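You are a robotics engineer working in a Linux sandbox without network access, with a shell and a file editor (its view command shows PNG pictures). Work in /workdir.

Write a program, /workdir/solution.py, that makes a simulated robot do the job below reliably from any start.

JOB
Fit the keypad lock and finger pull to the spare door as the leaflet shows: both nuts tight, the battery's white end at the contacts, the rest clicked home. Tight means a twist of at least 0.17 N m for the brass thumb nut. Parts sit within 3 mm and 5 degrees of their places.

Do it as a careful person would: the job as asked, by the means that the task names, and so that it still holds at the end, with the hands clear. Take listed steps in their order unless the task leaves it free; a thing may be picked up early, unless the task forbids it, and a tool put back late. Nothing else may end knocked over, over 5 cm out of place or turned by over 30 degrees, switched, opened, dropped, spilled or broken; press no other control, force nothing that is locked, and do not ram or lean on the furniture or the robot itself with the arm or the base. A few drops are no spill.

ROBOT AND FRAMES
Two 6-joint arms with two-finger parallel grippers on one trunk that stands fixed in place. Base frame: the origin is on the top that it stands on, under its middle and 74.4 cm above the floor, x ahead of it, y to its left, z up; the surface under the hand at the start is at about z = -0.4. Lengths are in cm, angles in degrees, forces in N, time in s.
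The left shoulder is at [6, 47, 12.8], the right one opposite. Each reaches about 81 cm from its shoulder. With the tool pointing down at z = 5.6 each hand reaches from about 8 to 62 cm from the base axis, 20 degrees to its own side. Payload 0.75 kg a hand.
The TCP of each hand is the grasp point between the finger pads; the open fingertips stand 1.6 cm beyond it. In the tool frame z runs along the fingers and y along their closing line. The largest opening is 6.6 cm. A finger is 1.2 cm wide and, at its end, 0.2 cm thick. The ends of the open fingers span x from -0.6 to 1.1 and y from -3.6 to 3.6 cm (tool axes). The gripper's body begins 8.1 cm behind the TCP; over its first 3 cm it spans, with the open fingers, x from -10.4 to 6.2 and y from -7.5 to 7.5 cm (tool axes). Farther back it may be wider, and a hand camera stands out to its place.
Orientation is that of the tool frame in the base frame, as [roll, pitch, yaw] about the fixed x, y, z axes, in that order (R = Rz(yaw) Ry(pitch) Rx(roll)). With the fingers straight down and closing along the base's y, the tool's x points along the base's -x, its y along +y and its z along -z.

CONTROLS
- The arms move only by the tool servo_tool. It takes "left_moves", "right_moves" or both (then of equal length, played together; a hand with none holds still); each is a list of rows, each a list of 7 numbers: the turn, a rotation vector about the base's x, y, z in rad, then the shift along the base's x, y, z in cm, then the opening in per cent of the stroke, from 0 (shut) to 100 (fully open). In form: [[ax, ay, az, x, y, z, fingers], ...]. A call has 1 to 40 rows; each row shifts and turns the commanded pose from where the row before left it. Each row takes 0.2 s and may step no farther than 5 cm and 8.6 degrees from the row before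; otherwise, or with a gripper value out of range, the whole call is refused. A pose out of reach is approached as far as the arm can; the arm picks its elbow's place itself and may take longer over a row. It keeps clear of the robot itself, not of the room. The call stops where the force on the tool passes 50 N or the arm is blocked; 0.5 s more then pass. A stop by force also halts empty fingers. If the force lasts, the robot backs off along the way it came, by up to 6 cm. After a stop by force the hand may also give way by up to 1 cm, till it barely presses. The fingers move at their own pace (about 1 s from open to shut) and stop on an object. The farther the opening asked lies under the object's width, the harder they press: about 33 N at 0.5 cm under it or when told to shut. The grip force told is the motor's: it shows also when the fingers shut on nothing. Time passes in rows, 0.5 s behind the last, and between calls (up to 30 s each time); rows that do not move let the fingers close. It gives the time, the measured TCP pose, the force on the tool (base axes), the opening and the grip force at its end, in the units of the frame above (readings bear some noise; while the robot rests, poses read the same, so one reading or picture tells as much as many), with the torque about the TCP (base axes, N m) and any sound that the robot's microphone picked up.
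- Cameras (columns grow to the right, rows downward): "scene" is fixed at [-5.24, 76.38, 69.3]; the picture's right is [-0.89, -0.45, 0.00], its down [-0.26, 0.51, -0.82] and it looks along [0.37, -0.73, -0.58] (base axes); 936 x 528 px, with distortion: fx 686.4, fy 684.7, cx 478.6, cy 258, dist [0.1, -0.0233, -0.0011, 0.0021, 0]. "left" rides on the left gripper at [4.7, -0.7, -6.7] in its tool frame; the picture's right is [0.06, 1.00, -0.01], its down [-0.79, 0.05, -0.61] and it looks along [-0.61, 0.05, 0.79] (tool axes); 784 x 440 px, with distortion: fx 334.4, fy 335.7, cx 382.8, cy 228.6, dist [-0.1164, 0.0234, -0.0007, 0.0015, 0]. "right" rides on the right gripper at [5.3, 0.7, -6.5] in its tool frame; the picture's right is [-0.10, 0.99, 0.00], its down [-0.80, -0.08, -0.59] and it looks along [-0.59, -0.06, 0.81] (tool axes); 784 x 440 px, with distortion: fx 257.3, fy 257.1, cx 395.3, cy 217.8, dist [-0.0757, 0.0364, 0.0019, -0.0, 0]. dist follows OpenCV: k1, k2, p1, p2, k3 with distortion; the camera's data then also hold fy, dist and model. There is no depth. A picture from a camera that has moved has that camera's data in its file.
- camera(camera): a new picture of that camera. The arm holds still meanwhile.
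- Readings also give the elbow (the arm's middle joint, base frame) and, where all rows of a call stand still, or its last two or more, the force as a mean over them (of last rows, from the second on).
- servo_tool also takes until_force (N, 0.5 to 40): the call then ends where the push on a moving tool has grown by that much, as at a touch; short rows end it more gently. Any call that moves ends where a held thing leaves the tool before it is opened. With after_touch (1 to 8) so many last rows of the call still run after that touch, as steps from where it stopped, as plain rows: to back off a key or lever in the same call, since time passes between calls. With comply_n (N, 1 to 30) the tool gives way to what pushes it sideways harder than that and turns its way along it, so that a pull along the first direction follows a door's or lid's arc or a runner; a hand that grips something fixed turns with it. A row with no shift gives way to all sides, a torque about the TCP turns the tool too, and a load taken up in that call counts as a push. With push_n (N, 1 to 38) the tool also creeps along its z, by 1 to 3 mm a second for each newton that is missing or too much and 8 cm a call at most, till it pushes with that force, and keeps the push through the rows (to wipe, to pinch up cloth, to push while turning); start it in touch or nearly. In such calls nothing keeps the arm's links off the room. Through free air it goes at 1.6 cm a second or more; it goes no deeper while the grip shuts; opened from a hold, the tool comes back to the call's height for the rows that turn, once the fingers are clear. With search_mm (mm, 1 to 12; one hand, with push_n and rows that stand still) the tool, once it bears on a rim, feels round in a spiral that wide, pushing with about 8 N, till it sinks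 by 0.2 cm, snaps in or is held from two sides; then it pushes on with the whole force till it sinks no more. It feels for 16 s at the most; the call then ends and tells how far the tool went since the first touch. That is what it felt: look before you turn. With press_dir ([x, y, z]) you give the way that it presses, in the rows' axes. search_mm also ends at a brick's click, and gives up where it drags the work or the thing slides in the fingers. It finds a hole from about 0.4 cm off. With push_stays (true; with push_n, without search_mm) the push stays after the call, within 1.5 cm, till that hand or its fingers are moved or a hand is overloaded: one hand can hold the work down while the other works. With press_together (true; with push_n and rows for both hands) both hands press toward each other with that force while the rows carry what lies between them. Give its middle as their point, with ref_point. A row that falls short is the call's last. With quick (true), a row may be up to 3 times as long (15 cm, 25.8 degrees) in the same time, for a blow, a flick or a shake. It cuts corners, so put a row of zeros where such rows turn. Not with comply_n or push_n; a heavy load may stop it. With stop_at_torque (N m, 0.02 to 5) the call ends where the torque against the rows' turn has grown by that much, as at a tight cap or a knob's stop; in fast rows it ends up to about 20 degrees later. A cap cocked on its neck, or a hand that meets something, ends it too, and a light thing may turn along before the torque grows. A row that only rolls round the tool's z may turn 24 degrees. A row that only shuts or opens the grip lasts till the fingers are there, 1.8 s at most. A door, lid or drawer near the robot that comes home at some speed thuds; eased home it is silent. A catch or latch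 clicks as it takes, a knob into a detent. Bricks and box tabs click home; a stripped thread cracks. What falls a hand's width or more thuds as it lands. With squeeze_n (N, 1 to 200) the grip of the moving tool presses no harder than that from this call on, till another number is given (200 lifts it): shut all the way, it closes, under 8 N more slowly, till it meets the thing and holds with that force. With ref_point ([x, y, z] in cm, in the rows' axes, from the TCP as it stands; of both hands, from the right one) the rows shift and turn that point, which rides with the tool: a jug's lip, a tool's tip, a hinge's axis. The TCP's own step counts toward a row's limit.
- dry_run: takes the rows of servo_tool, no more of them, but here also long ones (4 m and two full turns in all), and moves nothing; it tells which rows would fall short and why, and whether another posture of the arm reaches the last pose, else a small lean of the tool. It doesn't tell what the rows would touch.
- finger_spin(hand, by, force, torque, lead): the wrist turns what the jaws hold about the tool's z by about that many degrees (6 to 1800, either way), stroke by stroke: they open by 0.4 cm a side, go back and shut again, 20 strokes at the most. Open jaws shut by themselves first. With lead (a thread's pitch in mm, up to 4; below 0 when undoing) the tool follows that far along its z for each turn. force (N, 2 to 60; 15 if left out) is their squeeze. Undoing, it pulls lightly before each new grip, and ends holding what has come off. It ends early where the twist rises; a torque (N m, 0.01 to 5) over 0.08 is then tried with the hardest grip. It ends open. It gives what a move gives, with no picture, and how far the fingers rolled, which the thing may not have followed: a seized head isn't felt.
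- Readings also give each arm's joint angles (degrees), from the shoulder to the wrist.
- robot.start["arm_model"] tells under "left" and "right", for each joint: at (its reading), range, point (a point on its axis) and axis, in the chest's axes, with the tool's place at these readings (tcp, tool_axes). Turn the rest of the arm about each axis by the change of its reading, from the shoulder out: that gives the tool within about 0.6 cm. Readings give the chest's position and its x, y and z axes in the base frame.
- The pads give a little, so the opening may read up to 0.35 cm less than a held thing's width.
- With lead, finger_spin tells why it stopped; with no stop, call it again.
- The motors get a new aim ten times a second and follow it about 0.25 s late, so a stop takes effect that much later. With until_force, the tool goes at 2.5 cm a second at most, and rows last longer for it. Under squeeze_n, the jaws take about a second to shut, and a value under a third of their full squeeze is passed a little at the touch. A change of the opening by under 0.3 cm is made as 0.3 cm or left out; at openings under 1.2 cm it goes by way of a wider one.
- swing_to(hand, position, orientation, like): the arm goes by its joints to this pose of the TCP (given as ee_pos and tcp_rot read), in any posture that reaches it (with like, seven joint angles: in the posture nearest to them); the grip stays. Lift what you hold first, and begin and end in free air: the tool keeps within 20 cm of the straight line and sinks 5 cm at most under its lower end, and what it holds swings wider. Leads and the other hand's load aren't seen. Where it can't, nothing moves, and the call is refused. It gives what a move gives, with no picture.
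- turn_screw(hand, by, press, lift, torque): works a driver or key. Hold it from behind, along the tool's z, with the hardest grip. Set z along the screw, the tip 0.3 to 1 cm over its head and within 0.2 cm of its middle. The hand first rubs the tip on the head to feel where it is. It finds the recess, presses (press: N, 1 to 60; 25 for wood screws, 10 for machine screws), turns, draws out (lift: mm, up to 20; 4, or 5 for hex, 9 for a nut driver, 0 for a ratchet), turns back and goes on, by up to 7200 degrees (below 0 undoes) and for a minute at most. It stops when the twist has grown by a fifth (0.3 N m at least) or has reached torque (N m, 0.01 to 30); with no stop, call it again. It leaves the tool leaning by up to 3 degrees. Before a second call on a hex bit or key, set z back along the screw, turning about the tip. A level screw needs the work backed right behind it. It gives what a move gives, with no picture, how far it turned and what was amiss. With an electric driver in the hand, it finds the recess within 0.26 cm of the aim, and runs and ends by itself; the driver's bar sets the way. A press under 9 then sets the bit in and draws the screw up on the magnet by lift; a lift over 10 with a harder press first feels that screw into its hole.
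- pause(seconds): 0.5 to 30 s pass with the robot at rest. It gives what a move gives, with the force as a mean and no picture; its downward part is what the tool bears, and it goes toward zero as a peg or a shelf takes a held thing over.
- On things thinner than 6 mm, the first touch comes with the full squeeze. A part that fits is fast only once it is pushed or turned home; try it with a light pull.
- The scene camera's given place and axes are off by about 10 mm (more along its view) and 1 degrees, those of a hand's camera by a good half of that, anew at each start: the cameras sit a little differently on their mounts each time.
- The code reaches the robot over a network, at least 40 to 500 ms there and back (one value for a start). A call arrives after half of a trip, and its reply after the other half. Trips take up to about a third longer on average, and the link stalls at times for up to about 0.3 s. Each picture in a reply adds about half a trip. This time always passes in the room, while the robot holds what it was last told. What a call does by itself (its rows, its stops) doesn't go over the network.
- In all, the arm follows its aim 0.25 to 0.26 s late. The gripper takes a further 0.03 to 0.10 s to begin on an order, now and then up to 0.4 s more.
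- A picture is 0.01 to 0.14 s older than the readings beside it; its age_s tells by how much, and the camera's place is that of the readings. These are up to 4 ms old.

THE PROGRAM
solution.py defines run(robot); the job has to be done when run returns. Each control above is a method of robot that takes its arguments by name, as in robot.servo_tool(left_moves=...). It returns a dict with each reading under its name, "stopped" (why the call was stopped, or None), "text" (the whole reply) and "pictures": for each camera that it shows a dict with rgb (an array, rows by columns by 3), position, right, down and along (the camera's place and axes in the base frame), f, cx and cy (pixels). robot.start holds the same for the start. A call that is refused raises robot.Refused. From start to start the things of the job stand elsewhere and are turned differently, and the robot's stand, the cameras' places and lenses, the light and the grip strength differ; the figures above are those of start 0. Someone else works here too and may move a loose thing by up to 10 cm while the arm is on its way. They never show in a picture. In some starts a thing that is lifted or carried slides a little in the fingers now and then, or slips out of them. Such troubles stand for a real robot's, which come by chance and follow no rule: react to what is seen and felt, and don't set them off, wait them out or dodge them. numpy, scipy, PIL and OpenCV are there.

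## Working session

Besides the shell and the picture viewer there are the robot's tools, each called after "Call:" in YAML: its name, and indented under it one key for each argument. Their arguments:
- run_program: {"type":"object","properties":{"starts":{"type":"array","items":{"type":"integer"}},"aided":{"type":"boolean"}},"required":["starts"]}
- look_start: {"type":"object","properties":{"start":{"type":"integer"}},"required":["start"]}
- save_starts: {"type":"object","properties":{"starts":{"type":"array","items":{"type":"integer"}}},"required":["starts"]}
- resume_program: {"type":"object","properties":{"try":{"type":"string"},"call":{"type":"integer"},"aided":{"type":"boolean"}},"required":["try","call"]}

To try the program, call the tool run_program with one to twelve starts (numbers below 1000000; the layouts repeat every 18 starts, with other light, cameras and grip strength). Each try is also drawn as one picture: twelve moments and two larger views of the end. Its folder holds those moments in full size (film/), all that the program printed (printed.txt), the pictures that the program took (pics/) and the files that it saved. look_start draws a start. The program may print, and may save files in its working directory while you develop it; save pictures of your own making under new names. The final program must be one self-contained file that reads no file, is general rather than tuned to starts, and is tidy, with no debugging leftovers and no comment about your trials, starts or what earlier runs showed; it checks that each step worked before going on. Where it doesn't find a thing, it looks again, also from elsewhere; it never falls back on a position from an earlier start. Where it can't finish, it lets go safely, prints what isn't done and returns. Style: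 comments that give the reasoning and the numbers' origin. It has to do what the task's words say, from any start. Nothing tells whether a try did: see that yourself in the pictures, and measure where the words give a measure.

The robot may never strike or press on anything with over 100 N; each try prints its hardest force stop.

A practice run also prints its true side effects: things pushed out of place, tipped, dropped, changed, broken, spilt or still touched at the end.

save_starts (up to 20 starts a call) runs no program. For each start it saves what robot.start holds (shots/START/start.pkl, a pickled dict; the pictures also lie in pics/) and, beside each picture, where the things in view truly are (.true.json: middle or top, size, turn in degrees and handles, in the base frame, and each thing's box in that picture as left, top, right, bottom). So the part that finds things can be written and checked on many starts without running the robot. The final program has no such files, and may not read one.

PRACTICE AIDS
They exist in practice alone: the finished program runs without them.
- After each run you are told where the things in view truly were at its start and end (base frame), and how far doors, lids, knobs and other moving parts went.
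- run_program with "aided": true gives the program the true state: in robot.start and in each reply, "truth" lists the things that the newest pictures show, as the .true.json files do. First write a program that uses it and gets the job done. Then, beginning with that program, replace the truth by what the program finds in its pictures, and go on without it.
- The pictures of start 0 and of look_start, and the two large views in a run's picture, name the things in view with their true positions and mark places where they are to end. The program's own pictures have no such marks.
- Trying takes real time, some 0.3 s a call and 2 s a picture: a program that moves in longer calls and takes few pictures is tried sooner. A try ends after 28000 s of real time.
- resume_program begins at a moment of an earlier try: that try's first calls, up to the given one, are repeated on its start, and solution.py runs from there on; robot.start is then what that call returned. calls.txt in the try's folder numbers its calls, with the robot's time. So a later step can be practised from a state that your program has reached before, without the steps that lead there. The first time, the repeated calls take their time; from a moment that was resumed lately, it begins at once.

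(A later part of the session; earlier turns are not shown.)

```bash
cd /workdir && cat src/e_motion.py src/f_plan.py
```

```text
# ------------------------------------------------------------------------------------------
# Moving. Rows are relative and friction holds each joint up to a degree off its aim, so every
# move starts from the reading and is checked by the reading. Poses here are the tool's true ones.
# ------------------------------------------------------------------------------------------

STROKE = 6.6
# A joint that is nudged sticks and then jumps; one that comes the same way each time, slowing
# down, stops alike to a tenth of a degree. The run-up is about twice each joint's dead band.
RUN_UP = np.array([2.0, -4.0, -3.0, 1.8, 1.8, 2.2]) * DEG
RUN_UP_COURSE = (0.5, 1, 1, 0.6, 0.38, 0.25, 0.17, 0.1, 0.05, 0, 0)
STIFFNESS = np.array([65, 238, 238, 73, 72, 20]) * 100.0  # N cm for each rad off a joint's aim


class Setback(Exception):
    """A step went wrong, and is worth another try."""


class Impasse(Exception):
    """The job cannot go on."""


class Arm:
    def __init__(self, robot, world, hand):
        self.robot, self.world, self.hand = robot, world, hand
        self.opening = STROKE
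        # The shape in the fingers, its pose in the tool's frame, and its width.
        self.held = self.grip = self.held_width = None
        self.read(robot.start)
        self.aim = self.reading  # the commanded pose, reckoned since the hand was last free
        picture = robot.start["pictures"].get(hand) or robot.camera(camera=hand)["pictures"][hand]
        axes = np.column_stack([picture["right"], picture["down"], picture["along"]])
        self.stated_mount = inv(self.reading) @ pose(rot(rotvec(axes)), picture["position"])

    def read(self, reply):
        hand, self.reply = self.hand, reply
        turn = Rotation.from_euler("xyz", reply[hand + "_tcp_rot"], degrees=True).as_matrix()
        self.width = reply[hand + "_gripper_width"]
        self.world.heard += str(reply.get("heard", ""))
        self.force = np.array(reply.get(hand + "_mean force", reply[hand + "_wrist_force"]))
        # Joints and pose come rounded; taken together they are finer than either.
        q = np.delete(reply[hand + "_joint angles"], 2) * DEG
        miss = to_twist(inv(forward(hand, q)[0]) @ pose(turn, reply[hand + "_ee_pos"]))
        grain = np.array([0.03 * DEG] * 3 + [0.008] * 3)
        table = np.vstack([jacobian(hand, q) / grain[:, None], np.eye(6) / (0.05 * DEG)])
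        self.q = q + np.linalg.lstsq(table, np.r_[miss / grain, np.zeros(6)], rcond=None)[0]
        self.reading = forward(hand, self.q)[0]
        self.twist = -self.reading[:3, 2] @ reply[hand + "_moment"]  # against turning clockwise

    @property
    def tool(self):
        return self.world.tool(self.hand, self.q)

    def joints(self, tool):
        q = self.world.joints(self.hand, tool)
        if q is None:
            raise Setback(f"the {self.hand} arm cannot reach {tool[:3, 3].round()}")
        return q

    def rows(self, poses, longest=(8 * DEG, 4.5)):
        opening = float(np.clip(100 * self.opening / STROKE, 0, 100))
        rows = []
        for before, after in zip(poses, poses[1:]):
            step = np.r_[rotvec(after[:3, :3] @ before[:3, :3].T), after[:3, 3] - before[:3, 3]]
            parts = int(max(norm(step.reshape(2, 3)) / longest)) + 1
            rows += [[*(step / parts).tolist(), opening]] * parts
        return rows

    def can_reach(self, tool):
        """Asks the robot whether its own body leaves room for this pose and for a run-up to it."""
        goal = self.world.joints(self.hand, tool)
        if goal is None:
            return False
        poses = self.course(self.q, goal + RUN_UP, 0)[::-5][::-1][1:]
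        poses += [forward(self.hand, goal + share * RUN_UP)[0] for share in (1, -0.2)]
        rows = self.rows([self.reading] + poses, (np.pi, 100))
        text = self.robot.dry_run(**{self.hand + "_moves": rows})["text"]
        short = re.findall(r"\d+", text.partition("(")[0])
        return "robot's body" not in text or int(short[-1]) < len(rows) - 1

    def send(self, poses, **options):
        """Shifts the arm's aim as from each of these readings to the next. Tells why it stopped."""
        rows = self.rows(poses)
        self.aim = pose(poses[-1][:3, :3] @ poses[0][:3, :3].T @ self.aim[:3, :3],
                        self.aim[:3, 3] + poses[-1][:3, 3] - poses[0][:3, 3])
        for first in range(0, len(rows), 40):
            moves = {self.hand + "_moves": rows[first:first + 40]}
            self.read(self.robot.servo_tool(**moves, **options))
            why = self.reply["stopped"] or ("out of reach" in self.reply["text"] and "out of reach")
            if why:
                self.aim = self.reading
            if self.held and abs(self.width - self.held_width) > 0.3:
                self.lose_hold()
            if why:
                return why
        return None

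    def lose_hold(self):
        shape, self.held = self.held, None
        self.world.lost[shape] = self.tool @ self.grip
        LOG("   SLIP", shape.name, self.held_width, self.width, (self.tool @ self.grip)[:3, 3])  # dev
        raise Setback(f"the {shape.name} has slipped from the fingers")

    def move_freely(self, poses):
        why = self.send(poses)
        self.aim = self.reading
        if why:
            raise Setback(f"the {self.hand} arm was stopped: {why}")

    def relax(self):
        """Takes the aim back to where the hand is, so that it no longer presses."""
        self.send([self.aim, self.reading, self.reading])

    def press(self, point, forces):
        """Bears on a point of the tool with these forces in turn.

        An aim that merely lies deeper would also push outward, half as hard; so each joint is
        wound up by just the torque that the force needs.
        """
        local = np.array(forces) @ self.tool[:3, :3]
        torques = np.c_[np.cross(point, local), local] @ jacobian(self.hand, self.q)
        return self.send([self.aim] + [forward(self.hand, q)[0] for q in self.q + torques / STIFFNESS])

    def set_fingers(self, opening, **options):
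        self.opening = opening
        self.send([self.reading] * 3, **options)

    def shift(self, by, step=0.5, **options):
        count = int(norm(np.array(by)) / step) + 1
        return self.send([at(*np.array(by) * share) for share in np.linspace(0, 1, count + 1)],
                         **options)

    def sink(self, free, more):
        """Goes down by a distance that is free, and then by up to so much more, as long as it can.

        Resting on something, it ends pressing with about 10 N: its aim is then 0.4 cm under it.
        """
        end = self.reading[2, 3] - free - more
        self.shift([0, 0, -free - 0.2], 0.2)
        for _ in range(16):
            if self.reading[2, 3] < end or self.reading[2, 3] - self.aim[2, 3] > 0.42:
                break
            self.shift([0, 0, -0.2], 0.15)

    def turn(self, by, shift=(0, 0, 0), **options):
        shares = np.linspace(0, 1, int(norm(by) / (7 * DEG)) + 2)
        return self.send([pose(rot(by * share), np.multiply(shift, share)) for share in shares], **options)

    def line(self, tool, step=1.5):
        goal = forward(self.hand, self.joints(tool))[0]
        twist = to_twist(inv(self.reading) @ goal)
        count = int(max(norm(twist[3:]), norm(twist[:3]) / (4 * DEG)) / step) + 1
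        self.move_freely([self.reading @ from_twist(twist * share)
                          for share in np.linspace(0, 1, count + 1)])

    def within_reach(self, reading):
        """The same pose, drawn in toward the shoulder as far as the arm's length asks."""
        wrist = reading[:3, 3] - HAND * reading[:3, 2] - SHOULDER[self.hand]
        excess = norm(wrist[:2]) - np.sqrt(max(60.2**2 - wrist[2]**2, 1))
        return at(*(-max(excess, 0) * unit(wrist[:2]))) @ reading

    def rise(self, height, step=1.0):
        """Straight up until the TCP is at least at this height."""
        for _ in range(5):
            missing = height - self.tool[2, 3]
            if missing < 0.1:
                return
            lifts = np.linspace(0, missing + 0.8, int(missing / step) + 3)
            self.send([self.within_reach(at(z=lift) @ self.reading) for lift in lifts])
        raise Setback(f"the {self.hand} hand is held down")

    def course(self, start, end, height):
        """Readings from one posture to another by the joints, with the TCP no lower than height."""
        ends = [forward(self.hand, q)[0] for q in (start, end)]
        count = int(max(norm(ends[1][:3, 3] - ends[0][:3, 3]) / 2.5,
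                        abs(end - start).max() / (6 * DEG))) + 3
        heights = [max(height, self.world.tool(self.hand, q)[2, 3]) for q in (start, end)]
        out = []
        for share in (1 - np.cos(np.linspace(0, np.pi, count + 1))) / 2:
            q = start + share * (end - start)
            lift = np.interp(share, (0, 1), heights) - self.world.tool(self.hand, q)[2, 3]
            out.append(self.within_reach(at(z=lift) @ forward(self.hand, q)[0]))
        return out

    def settle(self, tool, miss_of, tries):
        """Repeats a run-up from above until miss_of(the tool's pose) is under 1; tells that miss."""
        goal = self.joints(tool)
        run_up = RUN_UP * [1, 1, -1 if goal[2] < 25 * DEG else 1, 1, 1, 1]  # keep the elbow bent
        aim, biases = self.q, []
        for _ in range(tries):
            # The first landing tells what to allow for; later ones are averaged against scatter.
            before, aim = aim, goal - (np.mean(biases[1:] or biases, axis=0) if biases else 0)
            course = [before] + [aim + run_up * share for share in RUN_UP_COURSE]
            self.move_freely([forward(self.hand, q)[0] for q in course])
            biases.append(self.q - aim)
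            if miss_of(self.tool) < 1:
                break
        LOG("   settle", len(biases), round(miss_of(self.tool), 2))  # dev
        return miss_of(self.tool)

    def view(self):
        self.read(self.robot.pause(seconds=0.5))  # the joints creep a little after a move
        picture = self.robot.camera(camera=self.hand)["pictures"][self.hand]
        holding = [(self.held, self.grip)] if self.held else []
        view = View(self.hand, picture, self.q, self.width, holding)
        if self.hand in self.world.mounts:
            view.blot_fingers(self.world.mounts[self.hand])
        VIEW(view)  # dev
        return view


# ------------------------------------------------------------------------------------------
# Planning: where there is room for the hand, and how a thing can be taken.
# ------------------------------------------------------------------------------------------

# The robot's own mast and the feet of its arms, in the base frame.
ROBOT_SOLIDS = [(disc(12.5, sides=12), -2, 6), (disc(9, sides=12), 6, 12), (disc(4.5, sides=12), 12, 90)]
for _y in (47, -47):
    ROBOT_SOLIDS += [(rect(30, 21, 1, _y), -2, 2), (disc(14, 6, _y, 12), 0, 18), (rect(16, 12, -8, _y), 0, 9)]
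# The leaflet leans back behind the door; as a stair, in the door's frame.
LEAFLET_SOLIDS = [(rect(20, 65, 30 + 0.55 * z, 15.5), z - 4, z) for z in range(0, 28, 4)]
# One finger's cross-sections (z, least x, greatest x, thickness), and the corners of the body.
FINGER_SECTIONS = np.array([[-8, -3.3, 2.5, 4.2], [-4, -2.2, 2.0, 3.3], [-2.4, -1.6, 1.65, 2.1],
                            [-0.9, -1.1, 1.35, 1.3], [TIP, -0.4, 0.95, 0.25]])
BODY_POINTS = np.array([[x, side * y, z] for side in (1, -1) for z in (-8.1, -11, -15)
                        for x, y in ((-10.4, 0), (-10.4, 3), (-7, 4), (-3.5, 5), (-3.5, 7.5), (0, 7.5),
                                     (3.5, 7.5), (5, 5), (6.5, 2.5), (6.5, 0))] + [[6.5, 0, -5]])


@lru_cache
def hand_points(opening):
    z = np.r_[np.arange(TIP, -3, -0.4), np.arange(-3.5, -8, -1)]
    low, high, thick = (np.interp(z, FINGER_SECTIONS[:, 0], column) for column in FINGER_SECTIONS.T[1:])
    return np.vstack([np.c_[x, side * (opening / 2 + y), z] for side in (1, -1)
                      for x in (low, (low + high) / 2, high) for y in (thick, thick / 4)] + [BODY_POINTS])


class Room:
    """All that stands in the way, as convex bodies in the base frame."""

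    def __init__(self, world, ignore=()):
        groups = [(np.eye(4), ROBOT_SOLIDS), (world.bench.pose, [(rect(300, 300), -50, 0)])]
        groups += [(spot.pose, spot.shape.solids) for spot in world.present if spot not in ignore]
        if world.door:
            groups.append((world.door.pose, LEAFLET_SOLIDS))
        planes, self.firsts = [], []
        for T, solids in groups:
            for polygon, low, high in solids:
                normals = walls(polygon)[1]
                sides = np.c_[normals, 0 * normals[:, 0], -(polygon * normals).sum(1)]
                self.firsts.append(len(planes))
                planes += list(np.vstack([sides, [0, 0, 1, -high], [0, 0, -1, low]]) @ inv(T))
        self.planes = np.array(planes)

    def gap(self, points):
        """No more than the least distance from the points to any body; below 0 inside one."""
        beyond = self.planes[:, :3] @ points.T + self.planes[:, 3:]
        return np.maximum.reduceat(beyond, self.firsts).min()


class Grasp(NamedTuple):
    tool: np.ndarray  # the tool's pose in the thing's frame
    width: float  # the thing's width there
    opening: float  # of the fingers as they come down
    fits: bool  # whether the thing can be fitted in this grasp, or only moved
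    cost: float


# Where a thing may be held: x, y, its width there, the fingertips' height, the tool's turns, and
# a cost. From MOVE_ONLY on, the hold will not do to fit the thing. A width of nought is a hole
# that the shut fingers can drag it by.
ACROSS, ALONG, SQUARE, ROUND = (0, 180), (90, 270), (0, 90, 180, 270), tuple(range(0, 360, 15))
MOVE_ONLY = 3
HOLDS = {
    PULL: [(0, 0, 3.2, 1.1, ACROSS, 0)] + [(0, y, 0.68, 1.0, ACROSS, 3) for y in (-1.24, 1.24)]
          + [(x, 0, 3.2, 0.9, ACROSS, 3 + abs(x) / 2) for x in (-2, 2, -4, 4)],
    PLATE: [(Plate.SPINDLE_X, 0, 0.69, 2.4, turns, cost) for turns, cost in ((ALONG, 0), (ACROSS, 1))]
           + [(x, 0, 5.6, 0.1, ACROSS, 4 + abs(x) / 2) for x in (0, -4, 4, -7, 7)],
    NUT: [(0, 0, 2.5, 0.45, ROUND, 0), (0, 0, 2.5, 0.9, ROUND, 4)],
    BATTERY: [(-0.2, 0, 2.6, 0.7, ACROSS, 0), (-0.2, 0, 4.6, 0.4, ALONG, 4)]
             + [(x, 0, 2.6, 0.4, ACROSS, 3 + abs(x)) for x in (-1.1, 0.7, -1.8, 1.5)],
    COVER: [(0, 0, 5.6, 1.2, ACROSS, 0), (-3.45, 0, 0, 2.3, ROUND[::3], 13)]
           + [(x, 0, 5.6, 1.2, ACROSS, 5 + abs(x) / 3) for x in (-3, 3, -7, 7)],
    KNOB: [(0, 0, 3.2, 0.9, ROUND[1::2], 0), (0, 0, 3.2, 1.7, ROUND[1::2], 4)],
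    KEY: [(0, 0, 2.4, 2.1, ALONG, 0)],
    STAND: [(0, 0, 4.4, 0.4, SQUARE, 0)],
}
PAD_X = 0.15  # the pads' middle lies a little to this side of the tool's axis


def holding(x, y, tips, turn, lean):
    """The tool's pose for a hold. It leans about a point 0.6 cm up the pads."""
    tilt = pose(rot([0, -lean * DEG, 0]), 0) @ DOWN @ at(-PAD_X, 0, 0.6 - TIP)
    lowest = place(tilt, [[-0.15, 0, TIP], [0.9, 0, TIP]])[:, 2].min()
    return at(x, y, tips - lowest, turn * DEG) @ tilt


@lru_cache
def upright_grasps(shape):
    """Leaning the tool lengthens its reach and clears edges; a narrow opening gets into corners."""
    return [Grasp(holding(x, y, tips, turn, lean), width, min(width + spare, STROKE) if width else 0,
                  cost < MOVE_ONLY and abs(lean) <= 24, cost + abs(lean) / 5 + narrow**2)
            for x, y, width, tips, turns, cost in HOLDS[shape] for turn in turns
            for lean in (0, 12, -12, 24, -24, 36) for narrow, spare in enumerate((1.6, 0.9, 0.5))
            if width or lean == narrow == 0]


def grasps(shape, T):
    """The grasps of a thing at T.

    One that has fallen over is taken at a slant toward its foot: the hand then turns it up by
    leaning the other way. A plain hold from above only serves to move it where there is room.
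    """
    if tilt_of(T) < 50 * DEG:
        return upright_grasps(shape)
    foot = -T[:2, 2] if tilt_of(T) < 135 * DEG else T[:2, 1]
    turns = (0,) if tilt_of(T) < 135 * DEG else SQUARE if shape in (NUT, KNOB) else ACROSS
    points = shape_points(shape)
    if shape in (KEY, PLATE):  # by the bow, and by the plate proper
        points = points[(points[:, 2] > 1.7) == (shape is KEY)]
    out = []
    for frame in (at(yaw=np.arctan2(foot[1], foot[0]) + turn * DEG) for turn in turns):
        body = place(inv(frame) @ T, points)
        size = np.ptp(body, axis=0)
        x, y, z = body.min(0) + size / 2
        if size[1] < STROKE - 0.5:
            width, tips = size[1], z - min(0.8, size[2] / 2 + 0.1)
            ways = ((0, 40, 0), (0, 33, 2), (180, -33, 2), (0, 0, 12), (180, 0, 12))
        else:
            width, tips, ways = size[0], z + size[2] / 2 - 1.5, ((90, 0, 0), (270, 0, 0))
        out += [Grasp(inv(T) @ frame @ holding(x, y, tips, turn, lean), width, min(width + spare, STROKE),
                      shape is KEY and lean != 0, cost + (spare < 1))
                for turn, lean, cost in ways for spare in (1.6, 0.8) if width < STROKE]
    return out


def strain(hand, tool):
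    """How awkward a pose is for an arm; infinite where there is no room for a run-up to it."""
    q = inverse(hand, tool)
    spare = np.array([5, 8, 16, 60, 125, 8]) * DEG  # also keeps elbow and wrist from stretching
    if q is None or any(q < JOINT_LOW + spare) or any(q > JOINT_HIGH - 6 * DEG):
        return np.inf
    links = np.linspace(SHOULDER[hand], place(tool, [0, 0, -HAND]), 12)
    if norm(links[:, :2]).min() < 13:  # the arm would brush the robot's mast
        return np.inf
    return (q[5] / 2)**2 + q[3]**2 + max(0, 40 - q[2] / DEG) / 8


def off_floor(points, floor):
    """The points, with those near the surface raised, so that it does not count as in the way."""
    return np.c_[points[:, :2], np.maximum(points[:, 2], floor + 0.75)]


def grasp_cost(room, hand, shape, T, grasp):
    """The cost of this grasp on a thing at T; infinite without reach or room for it."""
    tool = T @ grasp.tool
    cost = grasp.cost + max(strain(hand, tool), strain(hand, tool @ at(z=-3)))
    if cost == np.inf:
        return cost
    fingers = off_floor(place(tool, hand_points(grasp.opening)), underside(shape, T))
    gap = min(room.gap(fingers), room.gap(place(tool, BODY_POINTS)) - 0.7)
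    return cost + 6 * max(0, 0.7 - gap) + 40 * max(0, 0.15 - gap) if gap > -0.1 else np.inf


def way_out(room, hand, shape, T, grasp):
    """The moves by which a thing has to slide before it can be lifted; None if it cannot."""
    points, floor = place(T, shape_points(shape)), underside(shape, T)
    grown = points + np.c_[unit(points[:, :2] - T[:2, 3]) * 0.3, 0 * points[:, 0]]
    column = np.vstack([grown + lift * UP for lift in (0.75, 1.8, 3)])
    if room.gap(column) > 0.2 and grasp.width:
        return []

    def moved(heading, turn, distance):
        shift = T[:2, 3] + distance * np.array([np.cos(heading * DEG), np.sin(heading * DEG)])
        return at(*shift, 0, turn * distance * DEG) @ at(*-T[:2, 3])

    def can_lift(move):
        return grasp.width or any(grasp_cost(room, hand, shape, move @ T, other) < 4
                                  for other in grasps(shape, T) if other.fits)

    # The spindle and the contacts may rest against the door's edge, and the pull fills the gap
    # under it: so only what is lower than that gap, or well higher, has to keep clear.
    sliding = off_floor(np.vstack([points[abs(points[:, 2] - floor - 2.1) > 0.26],
                                   place(T @ grasp.tool, hand_points(grasp.width))]), floor)
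    least = min(room.gap(sliding) - 0.03, 0.25)
    for turns in [(0,), (3, -3, 6, -6)][:2 if grasp.width else 1]:  # degrees for each cm
        ways = list(product(ROUND, turns))
        for distance in range(1, 16):
            moves = {way: moved(*way, distance) for way in ways}
            ways = [way for way, move in moves.items() if room.gap(place(move, sliding)) > least
                    and strain(hand, move @ T @ grasp.tool) < np.inf]
            for gap, way in sorted(((room.gap(place(moves[way], column)), way) for way in ways), reverse=True):
                if gap > 0.7 and can_lift(moves[way]):
                    return [moved(*way, part) for part in np.arange(0.5, distance + 0.6, 0.5)]
    return None
```

```bash
cd /workdir && cat src/g_hands.py
```

```text
# ------------------------------------------------------------------------------------------
# Handling: looking, travelling, taking and putting down.
# ------------------------------------------------------------------------------------------

PARK = (28, 38, 30, 0)
# For the left hand, mirrored for the right: x, y, z, turn, opening. Together these show the
# bench on that side and the door, and the fingers at several openings.
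SURVEY = ((28, 38, 30, 0, 0), (42, 30, 30, 0, 0), (30, 26, 30, -60, STROKE), (26, 16, 28, -15, 4),
          (16, 24, 30, -40, STROKE), (2, 24, 30, 0, 2), (32, 38, 28, -90, 0), (24, 30, 30, 45, 0))
# How a thing may lie after a fall, as turns from upright in degrees.
FACES = [(0, 0, 0), (90, 0, 0), (-90, 0, 0), (180, 0, 0)]
LEANS = [(25, 0, 0), (-25, 0, 0), (0, 18, 0), (0, -18, 0), (55, 0, 0)]
KIT = (COVER, PULL, PLATE, STAND, BATTERY, NUT, NUT, KNOB)  # the plainest to see come first


class Hands:
    def __init__(self, robot):
        self.world = World()
        self.arms = {hand: Arm(robot, self.world, hand) for hand in SIDE}
        self.fitted = []  # the spots of the parts that are on the door for good
        _D.job = self  # dev

    def go_high(self, arm, x, y, z, turn):
        side = SIDE[arm.hand]
        self.travel(arm, at(x, y * side, z, turn * side * DEG) @ DOWN)

    def park(self, arm):
        if norm(arm.tool[:3, 3] * [1, SIDE[arm.hand], 1] - PARK[:3]) > 6:
            self.go_high(arm, *PARK)

    def make_way_for(self, arm):
        """The arms do not keep clear of each other by themselves."""
        for other in self.arms.values():
            if other is not arm:
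                self.park(other)

    def travel(self, arm, tool):
        """Up, across and down. It crosses as low as is clear, so a slipping part falls little."""
        room, goal = Room(self.world), arm.joints(tool)
        points = hand_points(max(arm.opening, arm.width))
        if arm.held:
            points = np.vstack([points, place(arm.grip, shape_points(arm.held))])
        lowest = min(arm.tool[2, 3], tool[2, 3])
        inward = inverse(arm.hand, at(24, 26 * SIDE[arm.hand], 16, -45 * DEG * SIDE[arm.hand]) @ DOWN)
        error = arm.tool @ inv(arm.reading)
        best = -np.inf, None, None
        for stops, height in product(([goal], [inward, goal]), np.arange(lowest, max(lowest, 20) + 1, 1.5)):
            course = [reading for start, end in zip([arm.q] + stops, stops)
                      for reading in arm.course(start, end, height)]
            gap = min(room.gap(place(error @ reading, points)) for reading in course[1:-1])
            if gap > best[0] + 0.2:
                best = gap, height, course
            if gap > 2.5:
                break
        _, height, course = best
        if best[0] < 1: LOG("   tight travel", best[0], height)  # dev
        arm.rise(height - 0.5)
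        # At the end of its reach the arm may stop a little short; the last line makes up for that.
        if arm.send([arm.reading] + course[1:]) and norm((arm.tool - tool)[:2, 3]) > 5:
            raise Setback(f"the {arm.hand} arm was stopped on its way")
        arm.aim = arm.reading
        if miss(tool, [1.5] * 3, 3 * DEG, arm.tool) > 1:
            arm.line(tool)

    def overview(self, arm):
        self.make_way_for(arm)
        views = []
        for *where, opening in SURVEY:
            self.go_high(arm, *where)
            if abs(opening - arm.opening) > 0.1:
                arm.set_fingers(opening)
            views.append(arm.view())
        return views

    def survey(self):
        world, views = self.world, []
        for arm in self.arms.values():
            self.park(arm)
        for hand, arm in self.arms.items():
            own = self.overview(arm)
            fit = find_mount([view for view in own if view.width > 1.5], arm.stated_mount)
            if fit.share < 0.6:
                raise Setback(f"the {hand} camera does not show its fingers")
            world.mounts[hand] = inv(fit.pose)
            for view in own:
                view.blot_fingers(world.mounts[hand])
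            views += own
        if not world.find_door(views):
            raise Setback("the door was not found")
        LOG("door", world.door.value, world.bench.value[2], len(world.sightings))  # dev
        for shape in KIT:
            found = world.candidates(shape, views, world.bench.pose @ at(30), 52)
            found = [(support, T) for support, T in found if self.plausible(shape, T)][:4]
            found = [(support, world.agreement(views, shape, T, rough(T)), T) for support, T in found]
            _, share, T = max(found, key=lambda item: item[0] * item[1], default=(0, 0, None))
            LOG(shape.name, share, T[:2, 3], TRUTH(shape, T))  # dev
            if share > 0.65:
                self.note(shape, world.bench, T)

    def note(self, shape, parent, T, height_doubt=0.02):
        """Enters a loose thing. The key is taken to be where its stand is, until it is fitted."""
        if shape is STAND and KEY not in [spot.shape for spot in self.fitted]:
            for key in self.loose(KEY):
                self.world.remove(key)
            self.note(KEY, parent, T @ at(z=Stand.KEY_FOOT))
        return self.world.add(shape, parent, T, (2, 2, height_doubt, 0.5))

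    def loose(self, *shapes):
        return [spot for spot in self.world.present if spot.shape in shapes and spot not in self.fitted]

    def mates(self, shape):
        """The spots that are in the same place as this shape, and so do not hide or block it."""
        return self.loose(KEY, STAND) if shape in (KEY, STAND) else []

    def plausible(self, shape, T, ignore=()):
        """Whether a thing could lie there: within reach and not inside another."""
        middle = place(T, [0, 0, 2.7 if shape is KEY else 0.7])
        return (min(norm(middle - shoulder) for shoulder in SHOULDER.values()) < 76
                and Room(self.world, ignore).gap(middle[None]) > 0)

    def look(self, arm):
        """Takes a picture and learns from the held part, the door and the fitted parts in it."""
        world, view = self.world, arm.view()
        if arm.held:
            self.check_grip(arm, view)
        for spot in [world.door] + self.fitted:
            fit = world.sight(view, spot)
            if fit.share > 0.7 and fit.count > 15:
                world.record(view, spot, fit)
            if fit.count > 5 and fit.share < 0.8: LOG("   weak", spot.shape.name, fit.count, fit.share)  # dev
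        world.solve(view)
        _D.views[-1]["camera"] = world.camera(view)  # dev
        return view

    def check_grip(self, arm, view):
        """Measures how the part sits in the fingers: it may have slid, or tipped about their line."""
        if abs(arm.width - arm.held_width) > 0.3:
            arm.lose_hold()
        axes = abs(arm.grip[:3, :3].T)
        round_one = arm.held in (NUT, KNOB)
        doubt = np.r_[axes @ [1, 3, 6 if round_one else 1] * DEG, axes @ [0.1, 0.04, 0.15]]
        best = None
        for drop, tip in product((0, 0.4, 0.8, -0.4), (0, 8, -8)):
            start = at(z=-drop) @ arm.tool @ pose(rot([0, tip * DEG, 0]), UP) @ at(z=-1) @ arm.grip
            fit = self.world.fit([view], arm.held, start, doubt, WIDE_REACHES[2:], arm.held)
            if best is None or fit.share > best.share + 0.08:
                best = fit
            if best.share > 0.85:
                break
        grip = self.world.mounts[arm.hand] @ best.pose
        LOG("   grip", best.count, best.share, "change", TW(at(z=-1) @ grip @ inv(arm.grip) @ at(z=1)))  # dev
        if best.share > 0.55:
            arm.grip = grip
            view.holding = [(arm.held, grip)]

    def spot_again(self, view, spot, radius):
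        """Seeks a loose thing round where it was; gives its new spot, or None."""
        world, shape = self.world, spot.shape
        mates = [spot] + self.mates(shape)
        centre = at(z=spot.guess[2] - spot.value[2]) @ spot.pose
        starts = [centre] + [named_like(shape, T, centre)
                             for _, T in world.candidates(shape, [view], centre, radius, mates)[:4]
                             if self.plausible(shape, T, mates)]
        fits = [world.fit([view], shape, T, rough(T), own=spot) for T in starts]
        LOG("   again", shape.name, [(f.count, round(f.share, 2)) for f in fits])  # dev
        fit, T = max(zip(fits, starts), key=lambda pair: pair[0].merit)
        if fit.share < 0.6 or fit.count < 20:
            return None
        world.remove(spot)
        spot = self.note(shape, spot.parent, T, spot.doubt[2])
        world.record(view, spot, fit)
        world.solve(view, 3)
        return spot

    def lose(self, spot, why="is no longer where it was"):
        self.world.remove(spot)
        self.world.lost[spot.shape] = spot.pose
        raise Setback(f"the {spot.shape.name} {why}")

    def views_of(self, point, distance):
        """Three pictures of a place from different sides, with the nearer hand."""
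        arm = min(self.arms.values(), key=lambda arm: norm(point - SHOULDER[arm.hand]))
        self.make_way_for(arm)
        arm.opening = STROKE
        x, y, _ = point - SHOULDER[arm.hand]
        return [self.lookout(arm, at(*point, np.arctan2(y, x) + turn * DEG) @ DOWN, distance)
                for turn in (-70, 0, 70)]

    def levels(self, point, radius):
        """The heights that a thing could be lying at round this point."""
        door = self.world.door.pose
        beyond = float(max(abs(place(inv(door), point)[:2] - Door.leaf.mean(0)) - np.ptp(Door.leaf, axis=0) / 2))
        heights = [self.world.bench.pose[2, 3]] * (beyond > -radius) + [door[2, 3]] * (beyond < radius)
        return heights + [spot.pose[2, 3] + spot.shape.TOP for spot in self.fitted
                          if spot.shape in (PLATE, COVER) and norm(spot.pose[:2, 3] - point[:2]) < radius + 8][-1:]

    def guesses(self, shape, views, point, radius, tips):
        """Likely poses of a thing on any level, tipped by any of these turns; the best first."""
        found, mates = [], self.mates(shape)
        for height, tip in product(self.levels(point, radius), tips):
            foot = Stand.KEY_FOOT if shape is KEY and not any(tip) else 0
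            centre = at(*point[:2], height + foot) @ resting(shape, rot(np.multiply(tip, DEG)))
            each = self.world.candidates(shape, views, centre, radius, mates)
            found += [(support, T) for support, T in each[:8] if self.plausible(shape, T, mates)][:2]
        return [T for _, T in sorted(found, key=lambda item: -item[0])]

    def leads(self, shape, last):
        """Places worth a close look: where the thing was last, then what ever wider views show."""
        if last is not None:
            point = np.r_[last[:2, 3], max(self.levels(last[:3, 3], 1))]
            yield point
            wide = self.guesses(shape, self.views_of(point, 22), point, 18, FACES)
            yield from apart([T[:3, 3] for T in wide], 2)
        for arm in self.arms.values():
            middle = np.array([28, 20 * SIDE[arm.hand], 0])
            wide = self.guesses(shape, self.overview(arm), middle, 40, FACES[:2])
            yield from apart([T[:3, 3] for T in wide], 3)

    def examine(self, shape, point):
        """Looks closely round a point. Gives the likeliest pose of the thing, and how well it fits."""
        world, mates = self.world, self.mates(shape)
        views, found = self.views_of(point, 9 + 0.7 * radius_of(shape)), [(0, None)]
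        for start in self.guesses(shape, views, point, 7, FACES + LEANS)[:16]:
            fit = world.fit(views, shape, start, [0.15] * 3 + [0.7] * 3, WIDE_REACHES[:-2])
            T = world.camera(views[0]) @ fit.pose
            lying = self.settled(shape, T)
            if self.plausible(shape, T, mates) and abs(Room(world).gap(place(lying, shape_points(shape)))) < 0.75:
                found.append((world.agreement(views, shape, T, [DEG] * 3 + [0.15] * 3), lying))
        LOG("   search", shape.name, point, sorted({(round(s * 100), round(tilt_of(T) / DEG)) for s, T in found[1:]})[::-1][:6])  # dev
        return max(found, key=lambda item: item[0])

    def settled(self, shape, T):
        """A thing that is seen nearly flat on one of its faces, or nearly on a surface, is just so."""
        face = max([*T[:3, :3].T, *-T[:3, :3].T], key=lambda axis: axis[2])
        if face[2] > np.cos(5 * DEG):
            T = pose(rot(np.cross(face, UP)) @ T[:3, :3], T[:3, 3])
        drop = min((level - underside(shape, T) for level in self.levels(T[:3, 3], 9)), key=abs)
        return at(z=drop) @ T if abs(drop) < 0.45 else T

    def search(self, shape):
        """Finds a thing that has fallen, was moved or was never seen, however it lies."""
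        world = self.world
        for point in self.leads(shape, world.lost.get(shape)):
            share, T = self.examine(shape, point)
            if share > 0.55 and norm(T[:2, 3] - point[:2]) > 4:
                share, T = self.examine(shape, T[:3, 3])
            if share > 0.68:
                LOG("   found", T[:3, 3], TRUTH(shape, T))  # dev
                world.lost.pop(shape, None)
                on_door = underside(shape, T) > world.door.pose[2, 3] - 2.5
                return self.note(shape, world.door if on_door else world.bench, T, 0.1)
        raise Impasse(f"the {shape.name} was not found")

    def locate(self, shape):
        spots = self.loose(shape)
        return spots[-1] if spots and shape not in self.world.lost else self.search(shape)

    def lookout(self, arm, tool, distance):
        """Goes back from this pose along the camera's line of sight, or as near that as it can."""
        room, tool = Room(self.world), levelled(tool @ DOWN) @ DOWN
        for turn, lean, back in product((0, 30, -30, 60, -60, 120, -120), (0, 10, 20, 30), (0.45, 0.2, 0)):
            T = (tool @ at(yaw=turn * DEG) @ pose(rot([0, -lean * DEG, 0]), 0)
                 @ at(back * distance, 0, -distance))
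            if (strain(arm.hand, T) < np.inf and room.gap(place(T, hand_points(STROKE))) > 1.5
                    and arm.can_reach(T)):
                self.travel(arm, T)
                return self.look(arm)
        raise Setback(f"there is no room to look at {tool[:3, 3].round()}")

    def take(self, arm, spot, grasp):
        """Takes hold of a thing whose spot was just checked."""
        world, shape = self.world, spot.shape
        room = Room(world, [spot])
        # Hover with the tips just over the thing, or as much higher as the run-up needs.
        hover = 1.2 if shape is PLATE and grasp.width > 1 else 2.2
        points = hand_points(grasp.opening)
        while hover < 6:
            q = arm.joints(spot.pose @ grasp.tool @ at(z=-hover))
            if min(room.gap(place(world.tool(arm.hand, q + share * RUN_UP), points))
                   for share in (0, 0.25, 0.5, 1)) > 0.6:
                break
            hover += 0.7
        arm.opening = grasp.opening
        self.travel(arm, spot.pose @ grasp.tool @ at(z=-hover - 1.5))
        for tolerance in (0.4, 0.1, 0.1):
            goal = spot.pose @ grasp.tool @ at(z=-hover)
            miss_of = partial(miss, goal, [tolerance, 1.5 * tolerance, 0.5], 1.5 * DEG)
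            if miss_of(arm.tool) < 1:
                break
            arm.settle(goal, miss_of, 5)
            view = self.look(arm)
            fit = world.sight(view, spot, WIDE_REACHES[2:])
            LOG("   hover", fit.count, fit.share, TW(inv(spot.pose) @ world.camera(view) @ fit.pose))  # dev
            if fit.share < 0.55:
                raise Setback(f"the {shape.name} is not under the hand")
            world.record(view, spot, fit)
            world.solve(view)
        goal = spot.pose @ grasp.tool
        for _ in range(3):
            way = (inv(arm.tool) @ goal)[2, 3]
            if way > 0.08:
                arm.shift(goal[:3, 2] * way, 0.35)
        LOG("   at grasp", TW(inv(goal) @ arm.tool), arm.force, TRUTH(shape, spot.pose))  # dev
        if miss(goal, [0.6, 0.6, 0.4], 5 * DEG, arm.tool) > 1:
            arm.shift(-goal[:3, 2] * (hover + 3))
            raise Setback(f"the fingers did not get round the {shape.name}")
        arm.set_fingers(0)
        LOG("   shut", arm.width, TW(inv(goal) @ arm.tool), arm.force)  # dev
        if grasp.width and not -0.5 < arm.width - grasp.width < 0.45:
            arm.set_fingers(grasp.opening)
            arm.shift(-goal[:3, 2] * (hover + 3))
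            raise Setback(f"the fingers missed the {shape.name}")
        # The pads centre the thing between them, and square it to them.
        off = to_twist(inv(goal) @ arm.tool) * [0, 1, shape in (NUT, KNOB), 1, 0, 1]
        arm.held, arm.held_width = shape, arm.width
        arm.grip = inv(grasp.tool @ from_twist(off))
        for taken in [spot] + (self.loose(KEY) if shape is STAND else []):
            world.remove(taken)

    def let_go(self, arm, spare=1.0):
        arm.held = None
        arm.set_fingers(min(arm.width + spare, STROKE))
        arm.shift(-arm.tool[:3, 2] * 2)
        arm.rise(arm.tool[2, 3] + 2.5)

    def put(self, arm, parent, T):
        """Sets the held thing down at about this pose. From a slant it topples, and is sought anew."""
        shape = arm.held
        self.travel(arm, at(z=3) @ T @ inv(arm.grip))
        self.look(arm)
        goal = at(z=0.7) @ T @ inv(arm.grip)
        arm.settle(goal, partial(miss, goal, [0.4, 0.4, 0.4], 1.5 * DEG), 3)
        arm.sink((arm.tool @ arm.grip)[2, 3] - T[2, 3], 0.15)
        rest = arm.tool @ arm.grip
        LOG("   put", TW(inv(T) @ rest), tilt_of(T) / DEG, arm.force)  # dev
        if tilt_of(T) < 5 * DEG:
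            self.note(shape, parent, at(*rest[:2, 3], T[2, 3], yaw_of(rest)))
        else:
            self.world.lost[shape] = rest
        arm.relax()
        self.let_go(arm, 1.4 if abs(arm.tool[2, 1]) < 0.3 else 0.5)


def rough(T):
    """The doubt, in a thing's own axes, of a first find: sure are only its height and its tilt."""
    axes = abs(T[:3, :3].T)
    return np.r_[axes @ [0.5 * DEG, 0.5 * DEG, 0.2], axes @ [0.4, 0.4, 0.15]]


def named_like(shape, T, other):
    """Of the turns in which a thing at T looks the same, the one nearest to another pose."""
    turn = yaw_of(other) - yaw_of(T)
    return T @ at(yaw=turn - (wrap(turn, shape.period) if shape.period else 0))


def apart(points, count):
    """The first few of these points that lie well away from each other."""
    out = []
    for point in points:
        if all(norm(point[:2] - other[:2]) > 5 for other in out):
            out.append(point)
    return out[:count]


def miss(goal, shift, turn, T):
    """How far a pose is from the goal, as a multiple of the tolerances along and about its axes."""
    twist = to_twist(inv(goal) @ T)
    return max(norm(twist[3:] / shift), abs(twist[:3] / turn).max())
```

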